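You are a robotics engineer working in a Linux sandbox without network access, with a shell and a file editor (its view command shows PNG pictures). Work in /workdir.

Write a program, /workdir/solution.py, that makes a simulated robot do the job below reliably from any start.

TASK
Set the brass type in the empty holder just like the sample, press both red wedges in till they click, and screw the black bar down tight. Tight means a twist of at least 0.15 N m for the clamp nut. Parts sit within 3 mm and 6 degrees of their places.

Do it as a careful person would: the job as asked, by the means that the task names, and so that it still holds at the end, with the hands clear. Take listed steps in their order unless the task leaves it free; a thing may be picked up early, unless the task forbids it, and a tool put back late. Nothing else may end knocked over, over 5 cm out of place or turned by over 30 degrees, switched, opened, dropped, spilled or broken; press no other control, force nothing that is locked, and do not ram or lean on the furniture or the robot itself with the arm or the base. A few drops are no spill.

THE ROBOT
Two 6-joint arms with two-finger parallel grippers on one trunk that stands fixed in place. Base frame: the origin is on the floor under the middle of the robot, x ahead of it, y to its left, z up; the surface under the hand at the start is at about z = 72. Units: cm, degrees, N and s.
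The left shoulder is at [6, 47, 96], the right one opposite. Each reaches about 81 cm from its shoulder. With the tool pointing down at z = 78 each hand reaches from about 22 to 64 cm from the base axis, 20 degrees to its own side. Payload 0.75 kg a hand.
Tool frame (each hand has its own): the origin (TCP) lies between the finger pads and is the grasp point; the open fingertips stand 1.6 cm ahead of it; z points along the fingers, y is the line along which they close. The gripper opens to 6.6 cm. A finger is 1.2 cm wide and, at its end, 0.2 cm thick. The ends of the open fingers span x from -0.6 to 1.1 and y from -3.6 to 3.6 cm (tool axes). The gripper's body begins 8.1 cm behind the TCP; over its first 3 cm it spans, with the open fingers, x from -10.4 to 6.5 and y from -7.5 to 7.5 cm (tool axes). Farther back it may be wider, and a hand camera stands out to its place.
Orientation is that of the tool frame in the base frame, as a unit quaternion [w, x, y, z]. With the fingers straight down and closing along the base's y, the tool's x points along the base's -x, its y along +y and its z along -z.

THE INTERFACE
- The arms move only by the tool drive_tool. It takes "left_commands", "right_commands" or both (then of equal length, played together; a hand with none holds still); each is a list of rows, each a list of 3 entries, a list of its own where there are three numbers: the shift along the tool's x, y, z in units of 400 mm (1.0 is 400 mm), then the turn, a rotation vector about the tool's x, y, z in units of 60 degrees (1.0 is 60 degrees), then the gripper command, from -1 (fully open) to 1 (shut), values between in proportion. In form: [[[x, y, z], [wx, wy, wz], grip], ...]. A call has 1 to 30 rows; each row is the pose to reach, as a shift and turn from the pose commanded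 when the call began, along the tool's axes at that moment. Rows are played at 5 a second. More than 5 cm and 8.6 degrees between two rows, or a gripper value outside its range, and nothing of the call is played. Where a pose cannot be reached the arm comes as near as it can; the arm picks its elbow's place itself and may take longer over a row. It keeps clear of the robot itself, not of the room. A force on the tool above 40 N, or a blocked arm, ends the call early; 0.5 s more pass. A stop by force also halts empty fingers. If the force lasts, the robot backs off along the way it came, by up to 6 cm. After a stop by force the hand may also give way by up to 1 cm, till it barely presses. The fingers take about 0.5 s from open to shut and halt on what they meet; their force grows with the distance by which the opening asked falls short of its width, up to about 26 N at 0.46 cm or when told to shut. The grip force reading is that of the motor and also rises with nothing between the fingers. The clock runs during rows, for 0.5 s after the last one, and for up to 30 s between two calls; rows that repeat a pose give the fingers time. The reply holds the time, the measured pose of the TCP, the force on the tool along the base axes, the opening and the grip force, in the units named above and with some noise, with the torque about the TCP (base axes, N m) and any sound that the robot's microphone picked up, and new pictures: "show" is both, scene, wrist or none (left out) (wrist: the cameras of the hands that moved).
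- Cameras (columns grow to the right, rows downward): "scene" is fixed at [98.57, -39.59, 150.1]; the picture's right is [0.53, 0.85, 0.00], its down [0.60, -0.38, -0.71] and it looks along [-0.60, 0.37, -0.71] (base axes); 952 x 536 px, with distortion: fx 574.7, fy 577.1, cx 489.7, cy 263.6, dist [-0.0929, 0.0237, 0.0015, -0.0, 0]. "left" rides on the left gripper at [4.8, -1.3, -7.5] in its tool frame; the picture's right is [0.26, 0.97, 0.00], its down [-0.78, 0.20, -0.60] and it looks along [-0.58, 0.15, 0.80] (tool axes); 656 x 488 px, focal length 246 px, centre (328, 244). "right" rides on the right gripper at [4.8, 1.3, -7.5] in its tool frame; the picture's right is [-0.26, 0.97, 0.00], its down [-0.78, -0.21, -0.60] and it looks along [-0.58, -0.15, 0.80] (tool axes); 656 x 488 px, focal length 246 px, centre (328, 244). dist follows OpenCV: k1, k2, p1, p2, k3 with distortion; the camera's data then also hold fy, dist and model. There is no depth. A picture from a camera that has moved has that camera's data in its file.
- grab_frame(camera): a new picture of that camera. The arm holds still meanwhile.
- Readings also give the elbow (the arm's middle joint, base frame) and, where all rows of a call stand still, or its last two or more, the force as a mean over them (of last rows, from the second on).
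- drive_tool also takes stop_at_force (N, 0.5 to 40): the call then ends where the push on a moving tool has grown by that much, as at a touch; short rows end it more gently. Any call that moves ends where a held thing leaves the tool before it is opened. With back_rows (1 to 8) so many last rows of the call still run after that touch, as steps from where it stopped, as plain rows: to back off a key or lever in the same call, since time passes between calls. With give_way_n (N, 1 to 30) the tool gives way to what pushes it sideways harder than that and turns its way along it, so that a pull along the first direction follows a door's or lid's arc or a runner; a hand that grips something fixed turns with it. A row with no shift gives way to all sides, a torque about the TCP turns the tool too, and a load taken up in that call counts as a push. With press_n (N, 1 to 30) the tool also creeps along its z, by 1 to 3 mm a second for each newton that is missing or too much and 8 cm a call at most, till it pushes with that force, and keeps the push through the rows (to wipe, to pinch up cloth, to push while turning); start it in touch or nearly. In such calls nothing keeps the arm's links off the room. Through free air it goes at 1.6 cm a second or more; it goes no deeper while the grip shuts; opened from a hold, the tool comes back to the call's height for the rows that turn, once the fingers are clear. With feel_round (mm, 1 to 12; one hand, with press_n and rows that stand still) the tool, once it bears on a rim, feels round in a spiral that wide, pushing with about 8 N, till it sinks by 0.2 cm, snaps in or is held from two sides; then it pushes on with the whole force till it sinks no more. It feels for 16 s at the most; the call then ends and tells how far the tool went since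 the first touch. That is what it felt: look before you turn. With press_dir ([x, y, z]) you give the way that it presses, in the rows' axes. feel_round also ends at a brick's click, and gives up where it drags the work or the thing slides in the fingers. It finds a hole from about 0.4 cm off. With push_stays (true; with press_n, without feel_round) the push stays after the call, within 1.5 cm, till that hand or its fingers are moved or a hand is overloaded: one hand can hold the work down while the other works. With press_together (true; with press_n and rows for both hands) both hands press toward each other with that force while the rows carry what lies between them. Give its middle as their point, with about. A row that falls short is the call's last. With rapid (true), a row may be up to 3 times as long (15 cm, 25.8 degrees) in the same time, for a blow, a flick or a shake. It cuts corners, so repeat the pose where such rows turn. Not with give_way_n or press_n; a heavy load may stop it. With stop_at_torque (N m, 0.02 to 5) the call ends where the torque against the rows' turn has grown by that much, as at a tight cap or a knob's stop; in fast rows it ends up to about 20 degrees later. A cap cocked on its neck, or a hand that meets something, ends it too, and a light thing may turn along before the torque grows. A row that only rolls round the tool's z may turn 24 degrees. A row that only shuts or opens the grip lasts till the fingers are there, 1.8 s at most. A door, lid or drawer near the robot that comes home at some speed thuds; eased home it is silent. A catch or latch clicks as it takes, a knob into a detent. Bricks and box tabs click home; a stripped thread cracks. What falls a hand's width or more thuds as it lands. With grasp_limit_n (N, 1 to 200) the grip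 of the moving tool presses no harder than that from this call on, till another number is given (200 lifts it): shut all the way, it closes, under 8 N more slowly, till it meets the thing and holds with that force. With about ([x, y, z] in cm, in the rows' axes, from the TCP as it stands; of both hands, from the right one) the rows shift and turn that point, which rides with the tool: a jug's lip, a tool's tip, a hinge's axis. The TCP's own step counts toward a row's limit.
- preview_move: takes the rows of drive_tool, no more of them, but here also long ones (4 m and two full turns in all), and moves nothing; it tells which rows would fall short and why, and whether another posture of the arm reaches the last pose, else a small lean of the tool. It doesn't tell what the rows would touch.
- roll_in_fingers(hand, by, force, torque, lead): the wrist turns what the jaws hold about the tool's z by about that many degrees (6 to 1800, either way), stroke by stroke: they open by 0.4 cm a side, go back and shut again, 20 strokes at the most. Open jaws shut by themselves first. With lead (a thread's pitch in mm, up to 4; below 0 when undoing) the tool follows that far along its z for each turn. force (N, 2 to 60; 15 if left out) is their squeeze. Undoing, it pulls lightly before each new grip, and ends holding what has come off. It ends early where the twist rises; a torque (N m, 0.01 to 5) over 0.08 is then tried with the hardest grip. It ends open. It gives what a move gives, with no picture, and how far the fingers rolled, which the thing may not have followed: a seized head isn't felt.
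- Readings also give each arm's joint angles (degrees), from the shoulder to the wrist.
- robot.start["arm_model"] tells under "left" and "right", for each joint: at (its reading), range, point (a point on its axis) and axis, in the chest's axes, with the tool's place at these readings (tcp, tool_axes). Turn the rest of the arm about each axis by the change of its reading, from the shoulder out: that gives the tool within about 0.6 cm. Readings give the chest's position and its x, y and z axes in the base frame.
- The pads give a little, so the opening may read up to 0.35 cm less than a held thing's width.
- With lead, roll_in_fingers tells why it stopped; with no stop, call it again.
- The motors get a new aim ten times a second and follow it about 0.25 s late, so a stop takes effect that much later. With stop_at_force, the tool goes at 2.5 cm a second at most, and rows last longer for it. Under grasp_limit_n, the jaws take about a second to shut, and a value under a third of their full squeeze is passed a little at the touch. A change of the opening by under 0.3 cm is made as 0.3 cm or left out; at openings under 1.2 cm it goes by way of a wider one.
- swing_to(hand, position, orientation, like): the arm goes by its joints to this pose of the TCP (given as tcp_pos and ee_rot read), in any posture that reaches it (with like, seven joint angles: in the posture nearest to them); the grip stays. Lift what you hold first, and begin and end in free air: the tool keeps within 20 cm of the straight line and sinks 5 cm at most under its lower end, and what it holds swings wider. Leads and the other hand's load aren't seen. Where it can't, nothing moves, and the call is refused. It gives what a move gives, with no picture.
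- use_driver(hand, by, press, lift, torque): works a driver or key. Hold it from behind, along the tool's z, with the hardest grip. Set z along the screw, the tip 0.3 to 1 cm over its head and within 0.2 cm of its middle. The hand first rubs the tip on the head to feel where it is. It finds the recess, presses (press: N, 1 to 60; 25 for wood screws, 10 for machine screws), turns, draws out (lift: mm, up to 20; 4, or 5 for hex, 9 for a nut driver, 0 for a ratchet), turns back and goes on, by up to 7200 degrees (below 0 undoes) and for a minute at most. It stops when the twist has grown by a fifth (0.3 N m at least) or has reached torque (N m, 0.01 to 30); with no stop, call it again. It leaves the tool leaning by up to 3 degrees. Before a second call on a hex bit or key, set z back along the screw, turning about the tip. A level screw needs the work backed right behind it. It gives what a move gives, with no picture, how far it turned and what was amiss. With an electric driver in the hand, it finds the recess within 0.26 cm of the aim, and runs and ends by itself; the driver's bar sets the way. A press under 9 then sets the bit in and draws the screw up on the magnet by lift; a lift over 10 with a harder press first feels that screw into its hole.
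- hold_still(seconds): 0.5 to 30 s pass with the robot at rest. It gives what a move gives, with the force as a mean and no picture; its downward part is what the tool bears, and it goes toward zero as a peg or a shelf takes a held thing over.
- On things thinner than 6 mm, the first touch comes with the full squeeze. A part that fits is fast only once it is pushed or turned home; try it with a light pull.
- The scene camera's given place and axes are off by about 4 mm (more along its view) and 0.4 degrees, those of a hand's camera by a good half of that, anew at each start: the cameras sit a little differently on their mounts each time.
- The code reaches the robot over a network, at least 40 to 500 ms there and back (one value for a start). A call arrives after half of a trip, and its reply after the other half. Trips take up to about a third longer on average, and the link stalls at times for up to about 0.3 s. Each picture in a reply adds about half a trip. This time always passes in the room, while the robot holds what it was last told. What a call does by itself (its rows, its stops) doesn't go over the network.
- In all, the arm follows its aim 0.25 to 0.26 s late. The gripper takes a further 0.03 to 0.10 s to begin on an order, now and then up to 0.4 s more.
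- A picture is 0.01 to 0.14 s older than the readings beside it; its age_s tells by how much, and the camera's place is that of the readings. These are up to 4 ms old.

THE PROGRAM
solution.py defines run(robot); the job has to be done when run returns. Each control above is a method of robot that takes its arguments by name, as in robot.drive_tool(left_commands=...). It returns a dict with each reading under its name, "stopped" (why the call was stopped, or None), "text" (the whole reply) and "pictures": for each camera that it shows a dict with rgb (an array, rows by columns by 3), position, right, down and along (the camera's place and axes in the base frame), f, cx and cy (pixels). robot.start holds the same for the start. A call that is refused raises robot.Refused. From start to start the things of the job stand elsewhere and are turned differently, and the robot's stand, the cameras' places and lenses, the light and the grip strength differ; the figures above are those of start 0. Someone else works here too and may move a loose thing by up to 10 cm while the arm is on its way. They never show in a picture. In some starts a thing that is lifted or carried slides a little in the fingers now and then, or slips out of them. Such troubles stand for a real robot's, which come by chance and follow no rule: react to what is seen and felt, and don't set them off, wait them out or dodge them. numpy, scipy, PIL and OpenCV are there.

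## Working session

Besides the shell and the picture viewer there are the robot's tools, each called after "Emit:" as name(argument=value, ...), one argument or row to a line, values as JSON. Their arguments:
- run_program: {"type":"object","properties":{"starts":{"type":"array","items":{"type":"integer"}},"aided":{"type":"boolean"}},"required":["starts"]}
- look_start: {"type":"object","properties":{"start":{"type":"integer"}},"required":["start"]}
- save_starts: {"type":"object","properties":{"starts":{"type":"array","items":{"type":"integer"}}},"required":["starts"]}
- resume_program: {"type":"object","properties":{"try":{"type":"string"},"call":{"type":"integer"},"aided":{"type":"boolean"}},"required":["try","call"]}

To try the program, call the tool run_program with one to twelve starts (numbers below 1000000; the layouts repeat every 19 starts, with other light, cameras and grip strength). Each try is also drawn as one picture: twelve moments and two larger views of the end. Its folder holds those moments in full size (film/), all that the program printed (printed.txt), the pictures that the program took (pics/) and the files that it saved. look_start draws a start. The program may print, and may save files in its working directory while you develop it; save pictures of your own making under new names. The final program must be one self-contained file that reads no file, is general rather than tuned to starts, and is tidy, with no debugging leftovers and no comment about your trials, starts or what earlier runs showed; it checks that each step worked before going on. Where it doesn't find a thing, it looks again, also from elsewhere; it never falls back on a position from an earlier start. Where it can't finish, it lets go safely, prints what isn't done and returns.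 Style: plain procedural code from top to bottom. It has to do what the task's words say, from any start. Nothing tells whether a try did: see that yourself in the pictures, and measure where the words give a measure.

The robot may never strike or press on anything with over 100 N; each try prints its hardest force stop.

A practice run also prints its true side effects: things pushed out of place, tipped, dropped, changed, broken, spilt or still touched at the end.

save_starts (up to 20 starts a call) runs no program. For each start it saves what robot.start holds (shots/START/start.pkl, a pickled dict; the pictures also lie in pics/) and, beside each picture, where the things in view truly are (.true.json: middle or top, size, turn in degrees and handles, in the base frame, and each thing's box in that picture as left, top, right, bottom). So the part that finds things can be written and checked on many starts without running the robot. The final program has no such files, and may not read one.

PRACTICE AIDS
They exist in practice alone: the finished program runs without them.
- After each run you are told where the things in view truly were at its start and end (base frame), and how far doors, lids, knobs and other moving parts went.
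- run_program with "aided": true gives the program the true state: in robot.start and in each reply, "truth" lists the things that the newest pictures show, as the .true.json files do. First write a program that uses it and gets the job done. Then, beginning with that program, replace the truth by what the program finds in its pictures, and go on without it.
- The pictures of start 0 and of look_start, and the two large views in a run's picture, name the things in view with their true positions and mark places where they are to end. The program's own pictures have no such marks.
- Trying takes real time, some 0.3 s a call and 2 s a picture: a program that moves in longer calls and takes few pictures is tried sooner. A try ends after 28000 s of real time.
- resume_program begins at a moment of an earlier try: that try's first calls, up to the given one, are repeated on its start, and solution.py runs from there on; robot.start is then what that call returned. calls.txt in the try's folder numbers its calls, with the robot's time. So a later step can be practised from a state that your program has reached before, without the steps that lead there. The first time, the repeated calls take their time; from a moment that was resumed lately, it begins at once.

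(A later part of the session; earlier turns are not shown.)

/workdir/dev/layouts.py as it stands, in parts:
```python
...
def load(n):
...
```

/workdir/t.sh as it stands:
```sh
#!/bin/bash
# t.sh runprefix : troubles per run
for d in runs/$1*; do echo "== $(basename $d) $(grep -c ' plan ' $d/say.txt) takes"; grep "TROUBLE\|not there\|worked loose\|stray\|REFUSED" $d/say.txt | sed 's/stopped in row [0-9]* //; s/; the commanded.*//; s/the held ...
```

Emit:
run_program(
  starts=[3000,3001,3002,3003,3004,3005,3006,3007,3008,3009,3010,3011],
)

```text
start 3000: the program ran to its end; ended at 1803 s after 757 calls; force stops 0; side effects: none; picture: runs/072_start3000/film.png
truly, at the start (base frame, cm): letter k type middle [57.9, 17.4, 73.6], turned -160.0 degrees; letter e type middle [44.1, -0.6, 73.6], turned -104.0 degrees; letter e type middle [39.3, 18.6, 73.6], turned -71.0 degrees; letter p type middle [47.8, 16.2, 73.6], turned 159.0 degrees; letter s type middle [46.8, 38.6, 73.6], turned 87.0 degrees; flower type middle [41.5, 30.8, 73.6], turned -69.0 degrees; letter w type middle [60.4, 29.8, 73.6], turned 161.0 degrees; letter a type middle [48.2, 30.5, 73.6], turned -30.0 degrees; letter r type middle [43.5, -6.5, 73.6], turned 172.0 degrees; letter m type middle [41.1, 40.4, 73.6], turned 73.0 degrees; flower type middle [39.6, 12.7, 73.6], turned 38.0 degrees; clamp bar middle [44.4, -27.1, 73.2], turned -82.0 degrees; red wedge middle [50.9, -15.2, 72.8], turned -49.0 degrees; clamp nut middle [39.4, -12.6, 72.7], turned -151.0 degrees; red wedge middle [53.2, 15.7, 72.8], turned -163.0 degrees; clamp nut middle [58.5, -7.9, 72.7], turned 168.0 degrees
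truly, at the end (base frame, cm): letter k type middle [55.1, -6.9, 74.8], turned -90.0 degrees; letter e type middle [55.0, -5.0, 74.8], turned -90.0 degrees; letter e type middle [55.1, -3.2, 74.8], turned -90.0 degrees; letter p type middle [55.1, -1.3, 74.9], turned -90.0 degrees; letter s type middle [55.0, 0.6, 74.8], turned -90.0 degrees; flower type middle [50.0, 2.9, 74.9], turned 90.0 degrees; letter w type middle [50.0, -6.6, 74.9], turned -90.0 degrees; letter a type middle [50.0, -4.1, 74.9], turned -90.0 degrees; letter r type middle [50.0, -1.8, 74.9], turned -90.0 degrees; letter m type middle [50.0, 0.5, 74.9], turned -90.0 degrees; flower type middle [55.0, 2.9, 74.8], turned 90.0 degrees; clamp bar middle [52.5, -1.0, 75.1], turned -90.0 degrees; red wedge middle [55.0, 5.1, 74.4], turned 90.0 degrees; clamp nut middle [52.5, -11.2, 75.5], turned 85.0 degrees; red wedge middle [50.0, 5.1, 74.4], turned 90.0 degrees; clamp nut middle [52.5, 9.2, 75.5], turned -85.0 degrees
clock 1802.5

start 3001: the program ran to its end; ended at 2112 s after 908 calls; force stops 0; side effects: none; picture: runs/072_start3001/film.png
truly, at the start (base frame, cm): letter k type middle [54.0, 34.2, 73.6], turned 26.0 degrees; letter e type middle [60.1, 21.5, 73.6], turned 163.0 degrees; letter e type middle [46.6, 34.0, 73.6], turned 24.0 degrees; letter p type middle [57.2, 7.5, 73.6], turned -5.0 degrees; letter s type middle [63.1, 8.9, 73.6], turned 13.0 degrees; flower type middle [50.4, 13.3, 73.6], turned -96.0 degrees; letter w type middle [50.0, -1.5, 73.6], turned -163.0 degrees; letter a type middle [53.7, 21.9, 73.6], turned 80.0 degrees; letter r type middle [44.0, 24.4, 73.6], turned 72.0 degrees; letter m type middle [44.3, 5.5, 73.6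], turned 127.0 degrees; flower type middle [52.5, 8.3, 73.6], turned -48.0 degrees; clamp bar middle [47.2, -39.2, 73.2], turned 117.0 degrees; red wedge middle [47.2, -8.6, 72.8], turned -84.0 degrees; clamp nut middle [48.4, -16.3, 72.7], turned -54.0 degrees; red wedge middle [43.1, -8.2, 72.8], turned 1.0 degrees; clamp nut middle [48.6, -24.5, 72.7], turned -37.0 degrees
truly, at the end (base frame, cm): letter k type middle [60.0, -11.9, 74.8], turned -90.0 degrees; letter e type middle [60.0, -8.2, 74.8], turned -90.0 degrees; letter e type middle [60.0, -10.0, 74.8], turned -90.0 degrees; letter p type middle [60.0, -6.3, 74.9], turned -90.0 degrees; letter s type middle [60.1, -4.4, 74.8], turned -90.0 degrees; flower type middle [54.9, -2.1, 74.8], turned -90.0 degrees; letter w type middle [55.0, -11.6, 74.8], turned -90.0 degrees; letter a type middle [55.0, -9.1, 74.9], turned -90.0 degrees; letter r type middle [55.0, -6.8, 74.9], turned -90.0 degrees; letter m type middle [54.9, -4.5, 74.8], turned -90.0 degrees; flower type middle [60.1, -2.1, 74.9], turned -90.0 degrees; clamp bar middle [57.5, -6.0, 75.1], turned 90.0 degrees; red wedge middle [60.0, 0.1, 74.4], turned 90.0 degrees; clamp nut middle [57.5, 4.2, 75.5], turned 79.0 degrees; red wedge middle [55.0, 0.1, 74.4], turned 90.0 degrees; clamp nut middle [57.5, -16.2, 75.5], turned 106.0 degrees
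clock 2111.4

start 3002: the program ran to its end; ended at 1574 s after 782 calls; force stops 0; side effects: none; picture: runs/072_start3002/film.png
truly, at the start (base frame, cm): letter k type middle [48.8, 33.0, 73.6], turned 175.0 degrees; letter e type middle [43.9, 7.5, 73.6], turned -46.0 degrees; letter e type middle [57.2, 16.9, 73.6], turned -118.0 degrees; letter p type middle [40.0, 40.9, 73.6], turned -3.0 degrees; letter s type middle [50.9, 22.5, 73.6], turned -107.0 degrees; flower type middle [59.9, 33.1, 73.6], turned -96.0 degrees; letter w type middle [38.1, 25.3, 73.6], turned -77.0 degrees; letter a type middle [37.9, 35.3, 73.6], turned -175.0 degrees; letter r type middle [39.3, -3.6, 73.6], turned -93.0 degrees; letter m type middle [43.2, 33.4, 73.6], turned 43.0 degrees; flower type middle [45.6, -8.7, 73.6], turned -139.0 degrees; clamp bar middle [43.8, -34.2, 73.2], turned -87.0 degrees; red wedge middle [59.2, -3.5, 72.8], turned 127.0 degrees; clamp nut middle [48.4, -14.9, 72.7], turned 118.0 degrees; red wedge middle [38.9, 6.7, 72.8], turned -28.0 degrees; clamp nut middle [38.0, -29.5, 72.7], turned -86.0 degrees
truly, at the end (base frame, cm): letter k type middle [55.0, -6.9, 74.8], turned -90.0 degrees; letter e type middle [55.1, -3.2, 74.8], turned -90.0 degrees; letter e type middle [55.1, -5.0, 74.9], turned -90.0 degrees; letter p type middle [55.1, -1.3, 74.8], turned -90.0 degrees; letter s type middle [55.0, 0.6, 74.8], turned -90.0 degrees; flower type middle [55.0, 2.9, 74.8], turned -90.0 degrees; letter w type middle [50.0, -6.6, 74.8], turned -90.0 degrees; letter a type middle [49.9, -4.1, 74.8], turned -90.0 degrees; letter r type middle [50.0, -1.9, 74.8], turned -90.0 degrees; letter m type middle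 [50.0, 0.4, 74.8], turned -90.0 degrees; flower type middle [49.9, 2.9, 74.8], turned -90.0 degrees; clamp bar middle [52.5, -1.1, 75.1], turned -90.0 degrees; red wedge middle [50.0, 5.1, 74.4], turned 91.0 degrees; clamp nut middle [52.5, 9.2, 75.5], turned -6.0 degrees; red wedge middle [55.0, 5.1, 74.4], turned 91.0 degrees; clamp nut middle [52.5, -11.2, 75.5], turned 154.0 degrees
clock 1573.6

start 3003: the program ran to its end; ended at 1284 s after 602 calls; force stops 0; side effects: none; picture: runs/072_start3003/film.png
truly, at the start (base frame, cm): letter k type middle [38.2, 29.0, 73.6], turned 27.0 degrees; letter e type middle [55.3, 38.6, 73.6], turned -100.0 degrees; letter e type middle [42.8, 12.6, 73.6], turned -177.0 degrees; letter p type middle [55.8, 33.7, 73.6], turned 156.0 degrees; letter s type middle [42.9, 27.2, 73.6], turned 11.0 degrees; flower type middle [44.3, 36.4, 73.6], turned 82.0 degrees; letter w type middle [39.0, 2.7, 73.6], turned -70.0 degrees; letter a type middle [47.2, 15.8, 73.6], turned 137.0 degrees; letter r type middle [48.9, 39.0, 73.6], turned 88.0 degrees; letter m type middle [47.7, 27.1, 73.6], turned -2.0 degrees; flower type middle [35.7, 18.2, 73.6], turned 4.0 degrees; clamp bar middle [41.5, -31.4, 73.2], turned -92.0 degrees; red wedge middle [34.5, -11.2, 72.8], turned 21.0 degrees; clamp nut middle [32.1, -4.1, 72.7], turned 33.0 degrees; red wedge middle [37.8, 11.8, 72.8], turned 44.0 degrees; clamp nut middle [36.5, -6.5, 72.7], turned 23.0 degrees
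truly, at the end (base frame, cm): letter k type middle [50.0, -6.9, 74.8], turned -90.0 degrees; letter e type middle [50.0, -5.0, 74.8], turned -90.0 degrees; letter e type middle [50.0, -3.2, 74.9], turned -90.0 degrees; letter p type middle [50.0, -1.3, 74.8], turned -90.0 degrees; letter s type middle [50.0, 0.6, 74.8], turned -90.0 degrees; flower type middle [50.0, 2.9, 74.8], turned -90.0 degrees; letter w type middle [44.9, -6.6, 74.8], turned -90.0 degrees; letter a type middle [44.9, -4.1, 74.9], turned -90.0 degrees; letter r type middle [45.0, -1.8, 74.8], turned -90.0 degrees; letter m type middle [45.0, 0.5, 74.9], turned -90.0 degrees; flower type middle [45.0, 2.9, 74.9], turned -90.0 degrees; clamp bar middle [47.4, -1.1, 75.1], turned -90.0 degrees; red wedge middle [45.0, 5.1, 74.4], turned 90.0 degrees; clamp nut middle [47.5, 9.2, 75.5], turned 17.0 degrees; red wedge middle [50.0, 5.1, 74.4], turned 90.0 degrees; clamp nut middle [47.5, -11.2, 75.5], turned -54.0 degrees
clock 1284.4

start 3004: the program ran to its end; ended at 1519 s after 670 calls; force stops 0; side effects: none; picture: runs/072_start3004/film.png
truly, at the start (base frame, cm): letter k type middle [44.3, -1.4, 73.6], turned 20.0 degrees; letter e type middle [58.9, -9.1, 73.6], turned -6.0 degrees; letter e type middle [47.5, 38.2, 73.6], turned 112.0 degrees; letter p type middle [48.7, 31.8, 73.6], turned 126.0 degrees; letter s type middle [42.6, -14.4, 73.6], turned 72.0 degrees; flower type middle [51.4, 25.2, 73.6], turned 57.0 degrees; letter w type middle [47.4, 13.5, 73.6], turned -177.0 degrees; letter a type middle [56.1, 32.5, 73.6], turned -6.0 degrees; letter r type middle [41.7, 11.7, 73.6], turned 102.0 degrees; letter m type middle [58.0, 13.4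, 73.6], turned -116.0 degrees; flower type middle [39.5, 4.4, 73.6], turned -26.0 degrees; clamp bar middle [43.8, -30.8, 73.2], turned -88.0 degrees; red wedge middle [41.7, 20.7, 72.8], turned -152.0 degrees; clamp nut middle [38.3, -24.4, 72.7], turned 167.0 degrees; red wedge middle [42.9, 28.7, 72.8], turned 18.0 degrees; clamp nut middle [48.2, -14.8, 72.7], turned -86.0 degrees
truly, at the end (base frame, cm): letter k type middle [55.0, -6.9, 74.8], turned -90.0 degrees; letter e type middle [55.0, -3.2, 74.9], turned -90.0 degrees; letter e type middle [55.0, -5.0, 74.8], turned -90.0 degrees; letter p type middle [55.0, -1.3, 74.8], turned -90.0 degrees; letter s type middle [55.0, 0.6, 74.8], turned -90.0 degrees; flower type middle [55.0, 2.9, 74.8], turned -90.0 degrees; letter w type middle [50.0, -6.6, 74.9], turned -90.0 degrees; letter a type middle [49.9, -4.1, 74.8], turned -90.0 degrees; letter r type middle [49.9, -1.8, 74.9], turned -90.0 degrees; letter m type middle [49.9, 0.5, 74.9], turned -90.0 degrees; flower type middle [50.0, 2.9, 74.9], turned -90.0 degrees; clamp bar middle [52.5, -1.1, 75.1], turned -90.0 degrees; red wedge middle [55.0, 5.1, 74.4], turned 90.0 degrees; clamp nut middle [52.5, -11.2, 75.5], turned -32.0 degrees; red wedge middle [50.0, 5.1, 74.4], turned 90.0 degrees; clamp nut middle [52.5, 9.2, 75.5], turned 3.0 degrees
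clock 1519.3

start 3005: the program ran to its end; ended at 2072 s after 1020 calls; force stops 0; side effects: none; picture: runs/072_start3005/film.png
truly, at the start (base frame, cm): letter k type middle [47.2, -6.5, 73.6], turned -32.0 degrees; letter e type middle [45.5, -1.2, 73.6], turned 123.0 degrees; letter e type middle [46.1, 28.8, 73.6], turned -161.0 degrees; letter p type middle [41.9, 22.2, 73.6], turned -179.0 degrees; letter s type middle [50.7, 24.7, 73.6], turned 175.0 degrees; flower type middle [58.2, 16.1, 73.6], turned -18.0 degrees; letter w type middle [57.1, 32.5, 73.6], turned 178.0 degrees; letter a type middle [63.9, 17.3, 73.6], turned -30.0 degrees; letter r type middle [58.9, 21.6, 73.6], turned -71.0 degrees; letter m type middle [48.9, 33.8, 73.6], turned 38.0 degrees; flower type middle [47.4, 6.4, 73.6], turned -66.0 degrees; clamp bar middle [49.6, -33.4, 73.2], turned -87.0 degrees; red wedge middle [57.9, 10.7, 72.8], turned 41.0 degrees; clamp nut middle [45.6, -14.2, 72.7], turned 94.0 degrees; red wedge middle [45.3, 11.1, 72.8], turned -165.0 degrees; clamp nut middle [44.8, -30.8, 72.7], turned -20.0 degrees
truly, at the end (base frame, cm): letter k type middle [60.1, -11.9, 74.8], turned -90.0 degrees; letter e type middle [60.0, -10.0, 74.8], turned -90.0 degrees; letter e type middle [60.0, -8.1, 74.9], turned -90.0 degrees; letter p type middle [60.0, -6.3, 74.9], turned -90.0 degrees; letter s type middle [60.0, -4.3, 74.9], turned -90.0 degrees; flower type middle [55.0, -2.1, 74.9], turned -90.0 degrees; letter w type middle [55.0, -11.6, 74.8], turned -90.0 degrees; letter a type middle [55.0, -9.1, 74.8], turned -90.0 degrees; letter r type middle [55.0, -6.9, 74.8], turned -90.0 degrees; letter m type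 middle [55.0, -4.6, 74.9], turned -90.0 degrees; flower type middle [60.0, -2.1, 74.8], turned -90.0 degrees; clamp bar middle [57.5, -6.0, 75.1], turned -90.0 degrees; red wedge middle [54.9, 0.1, 74.4], turned 94.0 degrees; clamp nut middle [57.5, 4.2, 75.5], turned 0.0 degrees; red wedge middle [60.0, 0.1, 74.4], turned 89.0 degrees; clamp nut middle [57.5, -16.2, 75.5], turned 172.0 degrees
clock 2071.4

start 3006: the program ran to its end; ended at 1515 s after 729 calls; force stops 0; side effects: none; picture: runs/072_start3006/film.png
truly, at the start (base frame, cm): letter k type middle [36.8, 14.3, 73.6], turned 9.0 degrees; letter e type middle [42.3, 21.1, 73.6], turned 78.0 degrees; letter e type middle [33.9, 45.4, 73.6], turned 37.0 degrees; letter p type middle [46.9, 40.9, 73.6], turned -25.0 degrees; letter s type middle [40.0, 2.9, 73.6], turned -171.0 degrees; flower type middle [35.4, 22.5, 73.6], turned -86.0 degrees; letter w type middle [51.4, 30.9, 73.6], turned -77.0 degrees; letter a type middle [39.5, 28.2, 73.6], turned 111.0 degrees; letter r type middle [39.8, -2.2, 73.6], turned 24.0 degrees; letter m type middle [41.4, 38.8, 73.6], turned 108.0 degrees; flower type middle [40.9, 8.5, 73.6], turned -30.0 degrees; clamp bar middle [43.5, -30.9, 73.2], turned -91.0 degrees; red wedge middle [32.4, -14.4, 72.8], turned 104.0 degrees; clamp nut middle [54.4, 0.0, 72.7], turned 132.0 degrees; red wedge middle [33.3, 4.5, 72.8], turned 160.0 degrees; clamp nut middle [33.0, -4.7, 72.7], turned 75.0 degrees
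truly, at the end (base frame, cm): letter k type middle [50.0, -1.9, 74.8], turned -90.0 degrees; letter e type middle [50.0, 0.1, 74.9], turned -90.0 degrees; letter e type middle [50.1, 1.9, 74.9], turned -90.0 degrees; letter p type middle [50.1, 3.7, 74.8], turned -90.0 degrees; letter s type middle [50.0, 5.7, 74.9], turned -90.0 degrees; flower type middle [50.1, 7.9, 74.9], turned 90.0 degrees; letter w type middle [45.0, -1.6, 74.8], turned -90.0 degrees; letter a type middle [44.9, 0.9, 74.9], turned -90.0 degrees; letter r type middle [45.0, 3.2, 74.8], turned -90.0 degrees; letter m type middle [45.0, 5.5, 74.8], turned -90.0 degrees; flower type middle [44.9, 7.9, 74.9], turned -90.0 degrees; clamp bar middle [47.4, 4.0, 75.1], turned -90.0 degrees; red wedge middle [45.0, 10.1, 74.4], turned 90.0 degrees; clamp nut middle [47.5, -6.2, 75.5], turned 162.0 degrees; red wedge middle [50.0, 10.1, 74.4], turned 91.0 degrees; clamp nut middle [47.5, 14.2, 75.5], turned 23.0 degrees
clock 1515.3

start 3007: the program ran to its end; ended at 1588 s after 735 calls; force stops 0; side effects: none; picture: runs/072_start3007/film.png
truly, at the start (base frame, cm): letter k type middle [56.4, 31.6, 73.6], turned 176.0 degrees; letter e type middle [54.6, 45.0, 73.6], turned 53.0 degrees; letter e type middle [39.7, 42.4, 73.6], turned -5.0 degrees; letter p type middle [44.5, 8.2, 73.6], turned -13.0 degrees; letter s type middle [48.5, -9.6, 73.6], turned -10.0 degrees; flower type middle [47.1, 37.6, 73.6], turned 58.0 degrees; letter w type middle [44.1, 32.1, 73.6], turned 37.0 degrees; letter a type middle [42.1, 23.8, 73.6], turned 164.0 degrees; letter r type middle [52.4, 39.5, 73.6], turned 130.0 degrees; letter m type middle [57.4, 21.1, 73.6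], turned 159.0 degrees; flower type middle [49.4, 27.0, 73.6], turned 73.0 degrees; clamp bar middle [42.8, -22.6, 73.2], turned -86.0 degrees; red wedge middle [38.0, -5.8, 72.8], turned -143.0 degrees; clamp nut middle [48.8, -15.2, 72.7], turned 91.0 degrees; red wedge middle [42.7, -1.7, 72.8], turned 148.0 degrees; clamp nut middle [48.0, -30.1, 72.7], turned 43.0 degrees
truly, at the end (base frame, cm): letter k type middle [55.1, -1.9, 74.8], turned -90.0 degrees; letter e type middle [55.0, 0.1, 74.9], turned -90.0 degrees; letter e type middle [55.1, 1.9, 74.9], turned -90.0 degrees; letter p type middle [55.1, 3.7, 74.9], turned -90.0 degrees; letter s type middle [55.1, 5.7, 74.8], turned -90.0 degrees; flower type middle [50.0, 7.9, 74.9], turned 90.0 degrees; letter w type middle [50.0, -1.6, 74.8], turned -90.0 degrees; letter a type middle [50.0, 0.9, 74.8], turned -90.0 degrees; letter r type middle [50.0, 3.2, 74.8], turned -90.0 degrees; letter m type middle [50.0, 5.5, 74.9], turned -90.0 degrees; flower type middle [55.0, 7.9, 74.8], turned -90.0 degrees; clamp bar middle [52.6, 4.1, 75.1], turned -90.0 degrees; red wedge middle [55.0, 10.1, 74.4], turned 91.0 degrees; clamp nut middle [52.5, 14.2, 75.5], turned -145.0 degrees; red wedge middle [50.0, 10.1, 74.4], turned 91.0 degrees; clamp nut middle [52.5, -6.2, 75.5], turned 136.0 degrees
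clock 1587.9

start 3008: the program ran to its end; ended at 1282 s after 616 calls; force stops 0; side effects: none; picture: runs/072_start3008/film.png
truly, at the start (base frame, cm): letter k type middle [43.7, 17.5, 73.6], turned 1.0 degrees; letter e type middle [53.4, 20.6, 73.6], turned 123.0 degrees; letter e type middle [33.4, 40.2, 73.6], turned -4.0 degrees; letter p type middle [55.1, 43.2, 73.6], turned -161.0 degrees; letter s type middle [32.6, 17.2, 73.6], turned -97.0 degrees; flower type middle [45.7, 27.3, 73.6], turned 174.0 degrees; letter w type middle [36.2, 27.6, 73.6], turned -47.0 degrees; letter a type middle [42.1, 22.2, 73.6], turned -163.0 degrees; letter r type middle [52.0, 27.9, 73.6], turned 50.0 degrees; letter m type middle [45.8, 41.5, 73.6], turned -166.0 degrees; flower type middle [47.9, 36.1, 73.6], turned 159.0 degrees; clamp bar middle [34.9, -2.2, 73.2], turned -94.0 degrees; red wedge middle [32.8, 34.1, 72.8], turned 121.0 degrees; clamp nut middle [54.0, -6.1, 72.7], turned -12.0 degrees; red wedge middle [54.2, 14.1, 72.8], turned -115.0 degrees; clamp nut middle [41.6, -11.3, 72.7], turned 58.0 degrees
truly, at the end (base frame, cm): letter k type middle [50.0, -1.9, 74.8], turned -90.0 degrees; letter e type middle [50.0, 0.1, 74.8], turned -90.0 degrees; letter e type middle [50.0, 1.9, 74.9], turned -90.0 degrees; letter p type middle [50.0, 3.7, 74.8], turned -90.0 degrees; letter s type middle [50.0, 5.7, 74.9], turned -90.0 degrees; flower type middle [50.0, 7.9, 74.9], turned -90.0 degrees; letter w type middle [44.9, -1.6, 74.8], turned -90.0 degrees; letter a type middle [45.0, 0.9, 74.8], turned -90.0 degrees; letter r type middle [44.9, 3.2, 74.9], turned -90.0 degrees; letter m type middle [44.9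, 5.5, 74.9], turned -90.0 degrees; flower type middle [44.9, 7.9, 74.9], turned 90.0 degrees; clamp bar middle [47.5, 4.1, 75.1], turned -90.0 degrees; red wedge middle [50.0, 10.1, 74.4], turned 89.0 degrees; clamp nut middle [47.5, 14.2, 75.5], turned 105.0 degrees; red wedge middle [45.0, 10.1, 74.4], turned 91.0 degrees; clamp nut middle [47.5, -6.2, 75.5], turned -92.0 degrees
clock 1281.6

start 3009: the program ran to its end; ended at 135 s after 97 calls; force stops 0; side effects: none; picture: runs/072_start3009/film.png
truly, at the start (base frame, cm): letter k type middle [35.6, 4.9, 73.6], turned -68.0 degrees; letter e type middle [49.9, 1.1, 73.6], turned 0.0 degrees; letter e type middle [32.9, 32.4, 73.6], turned 131.0 degrees; letter p type middle [49.5, -4.2, 73.6], turned 61.0 degrees; letter s type middle [39.3, 30.4, 73.6], turned 23.0 degrees; flower type middle [36.3, 18.5, 73.6], turned 80.0 degrees; letter w type middle [41.1, 40.9, 73.6], turned 149.0 degrees; letter a type middle [47.5, 25.2, 73.6], turned 75.0 degrees; letter r type middle [36.3, -4.2, 73.6], turned -12.0 degrees; letter m type middle [41.8, 35.4, 73.6], turned -80.0 degrees; flower type middle [39.5, 13.5, 73.6], turned 18.0 degrees; clamp bar middle [32.8, -19.9, 73.2], turned -69.0 degrees; red wedge middle [41.2, 19.4, 72.8], turned 48.0 degrees; clamp nut middle [31.7, 12.3, 72.7], turned -110.0 degrees; red wedge middle [49.1, -12.4, 72.8], turned 159.0 degrees; clamp nut middle [27.9, 6.2, 72.7], turned -162.0 degrees
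truly, at the end (base frame, cm): letter k type middle [35.6, 4.9, 73.6], turned -68.0 degrees; letter e type middle [49.9, 1.1, 73.6], turned 0.0 degrees; letter e type middle [32.9, 32.4, 73.6], turned 131.0 degrees; letter p type middle [49.5, -4.2, 73.6], turned 61.0 degrees; letter s type middle [39.3, 30.4, 73.6], turned 23.0 degrees; flower type middle [36.3, 18.5, 73.6], turned 80.0 degrees; letter w type middle [41.1, 40.9, 73.6], turned 149.0 degrees; letter a type middle [47.5, 25.2, 73.6], turned 75.0 degrees; letter r type middle [36.3, -4.2, 73.6], turned -12.0 degrees; letter m type middle [41.8, 35.4, 73.6], turned -80.0 degrees; flower type middle [39.5, 13.5, 73.6], turned 18.0 degrees; clamp bar middle [32.8, -19.9, 73.2], turned -69.0 degrees; red wedge middle [41.2, 19.4, 72.8], turned 48.0 degrees; clamp nut middle [31.7, 12.3, 72.7], turned -110.0 degrees; red wedge middle [49.1, -12.4, 72.8], turned 159.0 degrees; clamp nut middle [27.9, 6.2, 72.7], turned -162.0 degrees
FAILED 0 finding the parts row 1 steps farther than a row can; nothing moved
           ~~~~~~~^^^^^^^^^^^^^
  File "solution.py", line 2325, in attempt
    return step(*arguments)
  File "solution.py", line 2348, in clear_hands
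    travel(hand, PARKED)
    ~~~~~~^^^^^^^^^^^^^^
  File "solution.py", line 1153, in travel
    follow(hand, path[1:], 22., rest=2)
    ~~~~~~^^^^^^^^^^^^^^^^^^^^^^^^^^^^^
  File "solution.py", line 261, in follow
    return send_aims(hand, list(aims) + [aims[-1]] * rest, **options)
  File "solution.py", line 212, in send_aims
    reply = state.robot.drive_tool(**{hand + "_commands": rows}, **options)
  File "solution.py", line 2373, in call
    r = getattr(self.r, name)(**kw); self.n += 1
           ~~~~~~~~~~~~^^
Refused: row 1 steps farther than a row can; nothing moved

start 3010: the program ran to its end; ended at 1329 s after 565 calls; force stops 0; side effects: none; picture: runs/072_start3010/film.png
truly, at the start (base frame, cm): letter k type middle [34.9, -8.1, 73.6], turned 114.0 degrees; letter e type middle [42.8, 34.2, 73.6], turned -112.0 degrees; letter e type middle [37.7, 20.6, 73.6], turned -117.0 degrees; letter p type middle [48.8, 12.3, 73.6], turned -133.0 degrees; letter s type middle [34.6, -17.6, 73.6], turned 145.0 degrees; flower type middle [42.9, 15.4, 73.6], turned 63.0 degrees; letter w type middle [41.6, 27.7, 73.6], turned 1.0 degrees; letter a type middle [33.2, 27.7, 73.6], turned 97.0 degrees; letter r type middle [46.5, -16.1, 73.6], turned -95.0 degrees; letter m type middle [32.7, 10.8, 73.6], turned -161.0 degrees; flower type middle [49.0, 27.4, 73.6], turned -91.0 degrees; clamp bar middle [37.1, -38.4, 73.2], turned 83.0 degrees; red wedge middle [28.7, 16.8, 72.8], turned -95.0 degrees; clamp nut middle [29.1, 0.4, 72.7], turned -80.0 degrees; red wedge middle [35.4, -23.9, 72.8], turned 9.0 degrees; clamp nut middle [29.7, -9.6, 72.7], turned -108.0 degrees
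truly, at the end (base frame, cm): letter k type middle [45.0, -6.9, 74.8], turned -90.0 degrees; letter e type middle [45.0, -4.9, 74.9], turned -90.0 degrees; letter e type middle [45.1, -3.1, 74.8], turned -90.0 degrees; letter p type middle [45.1, -1.3, 74.8], turned -90.0 degrees; letter s type middle [45.0, 0.7, 74.8], turned -90.0 degrees; flower type middle [40.0, 2.9, 74.8], turned 90.0 degrees; letter w type middle [39.9, -6.6, 74.8], turned -90.0 degrees; letter a type middle [40.0, -4.1, 74.8], turned -90.0 degrees; letter r type middle [40.0, -1.8, 74.8], turned -90.0 degrees; letter m type middle [40.0, 0.5, 74.8], turned -90.0 degrees; flower type middle [45.0, 2.9, 74.8], turned 90.0 degrees; clamp bar middle [42.5, -1.0, 75.1], turned 90.0 degrees; red wedge middle [45.0, 5.1, 74.4], turned 90.0 degrees; clamp nut middle [42.5, 9.2, 75.5], turned -37.0 degrees; red wedge middle [40.0, 5.1, 74.4], turned 90.0 degrees; clamp nut middle [42.5, -11.2, 75.5], turned -170.0 degrees
clock 1329.1

start 3011: the program ran to its end; ended at 1861 s after 889 calls; force stops 0; side effects: none; picture: runs/072_start3011/film.png
truly, at the start (base frame, cm): letter k type middle [53.9, 27.8, 73.6], turned 17.0 degrees; letter e type middle [58.9, 27.9, 73.6], turned 177.0 degrees; letter e type middle [46.2, 6.8, 73.6], turned -73.0 degrees; letter p type middle [50.3, 34.9, 73.6], turned -93.0 degrees; letter s type middle [48.1, 27.8, 73.6], turned -148.0 degrees; flower type middle [61.0, 33.1, 73.6], turned 101.0 degrees; letter w type middle [56.0, 9.8, 73.6], turned -31.0 degrees; letter a type middle [60.6, 22.7, 73.6], turned 87.0 degrees; letter r type middle [50.0, -8.7, 73.6], turned -177.0 degrees; letter m type middle [50.8, 2.6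, 73.6], turned -172.0 degrees; flower type middle [64.1, 27.2, 73.6], turned -83.0 degrees; clamp bar middle [50.4, -34.8, 73.2], turned -84.0 degrees; red wedge middle [47.2, 17.6, 72.8], turned 161.0 degrees; clamp nut middle [45.2, 2.2, 72.7], turned -143.0 degrees; red wedge middle [55.3, 21.8, 72.8], turned -32.0 degrees; clamp nut middle [55.6, -19.6, 72.7], turned -153.0 degrees
truly, at the end (base frame, cm): letter k type middle [60.0, -11.9, 74.8], turned -90.0 degrees; letter e type middle [60.0, -8.1, 74.9], turned -90.0 degrees; letter e type middle [60.0, -9.9, 74.9], turned -90.0 degrees; letter p type middle [60.0, -6.3, 74.9], turned -90.0 degrees; letter s type middle [60.1, -4.3, 74.8], turned -90.0 degrees; flower type middle [54.9, -2.1, 74.8], turned 90.0 degrees; letter w type middle [54.9, -11.6, 74.8], turned -90.0 degrees; letter a type middle [55.0, -9.1, 74.8], turned -90.0 degrees; letter r type middle [55.0, -6.9, 74.9], turned -90.0 degrees; letter m type middle [54.9, -4.6, 74.8], turned -90.0 degrees; flower type middle [60.1, -2.1, 74.9], turned -90.0 degrees; clamp bar middle [57.5, -6.0, 75.1], turned -90.0 degrees; red wedge middle [60.0, 0.1, 74.4], turned 89.0 degrees; clamp nut middle [57.5, 4.2, 75.5], turned -142.0 degrees; red wedge middle [55.0, 0.1, 74.4], turned 91.0 degrees; clamp nut middle [57.5, -16.2, 75.5], turned 172.0 degrees
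clock 1860.8
```

```bash
cd /workdir; cut -c1-170 runs/072_start3009/say.txt | head -20; python - <<'EOF'
import pickle,numpy as np
np.set_printoptions(precision=1,suppress=True,linewidth=200)
L,S=pickle.load(open('/workdir/runs/072_start3009/log.pkl','rb'))
for e in L[:22]:
    print(e['n'],e['name'],e['moved'],e['rows'],e.get('left_joint angles'),e.get('right_joint angles'),str(e.get('stopped'))[:80], 'REACH' if 'out of reach' in e['text'] else '')
    if e['name']=='swing_to' or e['n']<2: print('    aim',e['aim'])
EOF
./t.sh 072 600 | grep -v "^$" | cut -c1-400
```

```text
   2    2.0 checkpoint s-1
   2    2.0 STEP -1 finding the holder and the sample
   2    2.0 spotted True 0.59
   2    2.0 spotted False 0.68
   2    2.0 spotted True 0.59
   4    5.5 cpu 1.92
   4    5.5 checkpoint s0
   4    5.5 STEP 0 finding the parts
  10   26.5 TROUBLE stopped in row 26 (right hand): the arm was blocked; the commanded pose is now the measured one 
  14   36.5 TROUBLE row 1 steps farther than a row can; nothing moved FAULT ^
  File "solution.py", line 1153, in travel
    follow(hand, path[1:], 22., rest=2)
    ~~~~~~^^^^^^^^^^^^^^^^^^^^^^^^^^^^^
  File "solution.py", line 261, in follow
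    return send_aims(hand, list(aims) + [aims[-1]] * rest, **options)
  File "solution.py", line 212, in send_aims
    reply = state.robot.drive_tool(**{hand + "_commands": rows}, **options)
  File "solution.py", line 2373, in call
    r = getattr(self.r, name)(**kw); self.n += 1
1 swing_to [] 0 [13.0, 14.3, 0.0, 87.5, 0.1, 79.4, 12.9] [59.1, 59.5, 0.0, 11.0, 0.0, 111.2, 58.5] None 
    aim {'left': array([-13. ,  13.2,  87.1,   0. ,  79.6, -12.8]), 'right': array([ 59.1,  58. ,  10.6,  -0.1, 111.2,  58.5])}
2 swing_to [] 0 [13.0, 14.3, 0.0, 87.5, 0.1, 79.5, 12.9] [59.1, 59.2, 0.0, 11.6, 0.0, 110.9, 58.5] None 
    aim {'left': array([-13. ,  13.2,  87.1,   0. ,  79.6, -12.8]), 'right': array([ 59.1,  58. ,  10.6,  -0.1, 111.2,  58.5])}
3 drive_tool ['left'] 1 [12.9, 14.2, 0.0, 87.5, 0.1, 79.5, 12.8] [59.1, 59.2, 0.0, 11.6, -0.1, 110.9, 58.5] None 
4 drive_tool ['right'] 1 [12.9, 14.2, 0.0, 87.5, 0.1, 79.5, 12.8] [59.1, 59.2, 0.0, 11.6, -0.1, 110.9, 58.5] None 
5 drive_tool ['left'] 10 [-9.6, -30.2, 0.0, 109.9, -0.3, 90.2, 0.1] [59.1, 59.2, 0.0, 11.6, -0.1, 110.9, 58.5] None 
6 drive_tool ['right'] 29 [-9.7, -30.2, 0.0, 110.1, -0.3, 90.2, 0.1] [26.0, 71.4, 0.0, 1.4, -15.1, 126.6, 4.1] None 
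7 drive_tool ['right'] 1 [-9.7, -30.2, 0.0, 110.1, -0.3, 90.2, 0.1] [26.0, 71.5, 0.0, 1.4, -15.1, 126.6, 4.1] None 
8 drive_tool ['right'] 26 [-9.8, -30.3, 0.0, 110.2, -0.3, 90.1, 0.0] [24.1, 63.2, 0.0, 1.4, -0.3, 121.3, 7.6] stopped in row 26 (right hand): the arm was blocked; the commanded pose is now t 
9 swing_to [] 0 [-9.8, -30.3, 0.0, 110.2, -0.3, 90.1, 0.1] [24.1, 63.2, 0.0, 1.4, -0.3, 121.4, 7.6] None 
    aim {'left': array([  9.8, -30.7, 109.8,   0.3,  90. ,  -0. ]), 'right': array([ 24.1,  61.7,   1. ,  -0.3, 121.4,   7.6])}
10 swing_to [] 0 [-9.8, -30.3, 0.0, 110.2, -0.3, 90.1, 0.1] [24.1, 62.1, 0.0, 2.3, -0.3, 121.1, 7.6] None 
    aim {'left': array([  9.8, -30.7, 109.8,   0.3,  90. ,  -0. ]), 'right': array([ 24.1,  61.7,   1. ,  -0.3, 121.4,   7.6])}
11 drive_tool ['left'] 3 [-9.8, -30.3, 0.0, 110.2, -0.3, 90.1, 0.1] [24.1, 62.4, 0.0, 2.8, -0.3, 120.7, 7.6] None 
12 drive_tool ['right'] 3 [-9.8, -30.3, 0.0, 110.2, -0.3, 90.1, 0.1] [24.0, 62.4, 0.0, 2.8, -0.3, 120.7, 7.6] None 
13 drive_tool ['right'] 26 [-9.8, -30.4, 0.0, 110.3, -0.3, 90.1, 0.1] [31.3, 70.5, 0.0, 1.3, -16.2, 125.2, 12.6] None 
14 drive_tool ['right'] 1 [-9.8, -30.4, 0.0, 110.3, -0.3, 90.1, 0.1] [31.3, 70.5, 0.0, 1.3, -16.2, 125.3, 12.6] None 
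15 drive_tool ['left'] 3 [-9.8, -30.4, 0.0, 110.3, -0.3, 90.1, 0.1] [31.3, 70.5, 0.0, 1.4, -16.2, 125.3, 12.6] None 
16 drive_tool ['right'] 3 [-9.8, -30.4, 0.0, 110.3, -0.3, 90.1, 0.1] [31.3, 70.6, 0.0, 1.4, -16.2, 125.3, 12.6] None 
17 drive_tool ['left'] 3 [-9.8, -30.4, 0.0, 110.3, -0.3, 90.0, 0.1] [31.3, 70.6, 0.0, 1.4, -16.2, 125.3, 12.6] None 
18 drive_tool ['right'] 3 [-9.8, -30.4, 0.0, 110.3, -0.3, 90.0, 0.1] [31.3, 70.6, 0.0, 1.4, -16.2, 125.3, 12.6] None 
19 drive_tool ['left'] 3 [-9.8, -30.4, 0.0, 110.3, -0.3, 90.0, 0.1] [31.4, 70.6, 0.0, 1.4, -16.2, 125.3, 12.6] None 
20 drive_tool ['right'] 3 [-9.8, -30.4, 0.0, 110.3, -0.3, 90.0, 0.1] [31.4, 70.6, 0.0, 1.5, -16.2, 125.3, 12.6] None 
21 drive_tool ['left'] 3 [-9.8, -30.4, 0.0, 110.4, -0.3, 90.0, 0.0] [31.4, 70.7, 0.0, 1.5, -16.2, 125.3, 12.6] None 
22 drive_tool ['right'] 3 [-9.8, -30.4, 0.0, 110.4, -0.3, 90.0, 0.0] [31.4, 70.7, 0.0, 1.5, -16.2, 125.3, 12.6] None 
== 072_start3000 23 takes
127  (left hand): SLIP;391  the fingers missed the wedge;
== 072_start3001 27 takes
28  not there 0.19;
== 072_start3002 20 takes
36  the wedge is not in the hand as it should be;
== 072_start3003 19 takes
47  not there 0.24;
== 072_start3004 22 takes
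85  not there 0.28;
== 072_start3005 27 takes
40  a pose is out of reach;364  the fingers missed the wedge;
== 072_start3006 22 takes
46  stray E;305  the wedge does not stand in its gap;
== 072_start3007 23 takes
246  (right hand): SLIP;405  the fingers missed the nut;579  not there 0.54;
== 072_start3008 20 takes
72  (left hand): SLIP;95  not there 0.18;
== 072_start3009 0 takes
10  (right hand): the arm was blocked;14  row 1 steps farther than a row can; nothing moved FAULT ^;16  row 1 steps farther than a row can; nothing moved FAULT ^;18  row 1 steps farther than a row can; nothing moved FAULT ^;20  row 1 steps farther than a row can; nothing moved FAULT ^;22  row 1 steps farther than a row can; nothing moved FAULT ^;24  row 1 steps farther than a row can; nothing move
== 072_start3010 17 takes
== 072_start3011 26 takes
107  not there 0.18;
```

```bash
cd /workdir && python - <<'EOF'
import pickle,glob,numpy as np
np.set_printoptions(precision=1,suppress=True,linewidth=200)
R=[]
for f in glob.glob('shots/*/start.pkl'):
    r=pickle.load(open(f,'rb')); R.append([int(f.split('/')[1])]+r['left_joint angles']+r['right_joint angles']+r['left_tcp_pos']+r['right_tcp_pos'])
R=np.array(R); print(len(R)); print(R.min(0)); print(R.max(0))
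print(R[np.argsort(R[:,11])[:12]][:,[0,8,9,11,13,18,19,20]])
print(R[np.argsort(R[:,4])[:4]][:,[0,1,2,4,6,15,16,17]])
print([ (int(r[0]),r[11]) for r in R if r[0]%19==7])
print(r['arm_model']['right'] if not isinstance(r['arm_model']['right'],dict) else {k:(v if k!='joints' else [(j['range']) for j in v]) for k,v in r['arm_model']['right'].items()})
EOF
sed -n '/^def send_aims/,/^def aims_for/p' src/20*
```

```text
99
[  0.    4.7 -18.5   0.   72.9  -0.1  72.5   4.6  44.3  11.9   0.   31.4   0.   77.2  44.   26.5  10.8  96.5  26.7 -14.9  94.1]
[2058.    60.1   18.9    0.   116.     0.1   96.8   59.8   66.6   50.1    0.    82.5    0.2  110.    66.1   47.1   44.5  107.4   39.8    4.5  107.3]
[[   6.    65.9   47.5   31.4  102.6   28.5    3.3   97.7]
 [1013.    66.6   50.1   33.5   98.    28.3    4.5   94.1]
 [2024.    63.2   35.8   36.2  109.2   28.7   -1.9  106.1]
 [1007.    63.4   36.5   36.3  108.6   28.7   -1.6  105.5]
 [2049.    62.7   33.9   37.3  110.    28.7   -2.8  107.3]
 [2002.    57.8   44.8   37.3   99.3   35.1   -0.8   97.3]
 [2053.    62.9   33.    41.2  107.1   28.7   -2.8  106.1]
 [1019.    55.7   35.8   41.9  103.7   34.8   -4.7  103.2]
 [2015.    55.7   35.7   42.4  103.2   34.9   -4.7  103.1]
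 [  16.    56.2   37.7   42.5  101.1   35.    -3.7  101.2]
 [1014.    64.8   40.1   43.6   97.6   28.7    1.2   98.4]
 [  10.    63.2   33.2   44.6  103.6   28.7   -2.2  104.3]]
[[2051.    60.1   12.3   72.9   95.9   26.8   10.8  106.6]
 [2032.    59.9   10.7   73.7   96.8   26.5   11.6  107.3]
 [1006.    51.6   15.    76.2   90.1   32.7   13.2  102.8]
 [  18.    51.5   14.4   78.5   88.3   32.6   13.5  102. ]]
[(1033, np.float64(52.2)), (2040, np.float64(54.8)), (7, np.float64(53.9)), (2002, np.float64(37.3)), (2021, np.float64(46.8)), (1014, np.float64(43.6))]
{'at': [64.81, 40.12, 0.0, 43.62, 0.06, 97.58, 64.26], 'range': [[-175.0, 175.0], [-104.0, 70.0], [0.0, 0.0], [2.0, 178.0], [-175.0, 175.0], [-105.0, 126.0], [-175.0, 175.0]], 'point': [[6.0, -47.0, -4.81], [6.0, -47.0, 0.0], [6.0, -47.0, 0.0], [16.17, -25.39, 19.1], [24.63, -7.4, 21.28], [28.86, 1.6, 22.37], [28.75, 1.38, 11.9]], 'axis': [[0.0, 0.0, 1.0], [-0.9049, 0.4257, 0.0], [0.0, 0.0, 0.0], [-0.9049, 0.4257, 0.0], [0.4231, 0.8995, 0.109], [-0.9049, 0.4256, 0.001], [-0.0107, -0.0205, -0.9997]], 'slides': [False, False, False, False, False, False, False], 'tcp': [28.66, 1.19, 2.4], 'tool_axes': [[-0.9999, -0.0087, 0.0101], [-0.0089, 0.9998, -0.0204], [-0.0099, -0.0205, -0.9997]]}
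def send_aims(hand, aims, **options):
    """Sends joint aims to an arm, one a row. Tells whether they were played without a stop on torque."""
    poses, last = [], state.aim[hand]
    for aim in np.minimum(aims, HIGHEST_AIM):
        step = gap(*arm_chain([last, aim])[2])
        count = int(max(size(step[:3]) / 4.8, size(step[3:]) / 8.3)) + 1
        poses += list(np.linspace(last, aim, count + 1)[1:])
        last = aim
    for first in range(0, len(poses), 30):
        part = np.array(poses[first:first + 30])
        steps = gap(np.eye(4), inverse(arm_chain(state.aim[hand])[2]) @ arm_chain(part)[2])
        grip = float(np.clip(1 - 2 * state.asked[hand] / FULL_OPENING, -1, 1))
        rows = [[(step[:3] / 40).tolist(), (step[3:] / 60).tolist(), grip] for step in steps]
        reply = state.robot.drive_tool(**{hand + "_commands": rows}, **options)
        take_readings(reply)
        state.aim[hand] = part[-1]
        state.heard += str(reply.get("heard", ""))
        if reply["stopped"] or "out of reach" in reply["text"]:
            reset_aims()
            if "torque grew" not in str(reply["stopped"]):
                raise Trouble(reply["stopped"] or "a pose is out of reach")
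            return False
    return True


def reset_aims():
    """Makes the robot's commanded poses known ones again, without moving the arms."""
    for hand in HANDS:
        q = state.joints[hand]
        state.aim[hand] = q - SAG * weight_torques(hand, q)
        pose = SHOULDER[hand] @ arm_chain(state.aim[hand])[2]
        orientation = np.roll(Rotation.from_matrix(pose[:3, :3]).as_quat(), 1)
        try:
            take_readings(state.robot.swing_to(hand=hand, position=pose[:3, 3].tolist(), orientation=orientation.tolist()))
        except state.robot.Refused:
            say('REFUSED', hand)  # DEV
            state.aim[hand] = q


def aims_for(hand, path):
```

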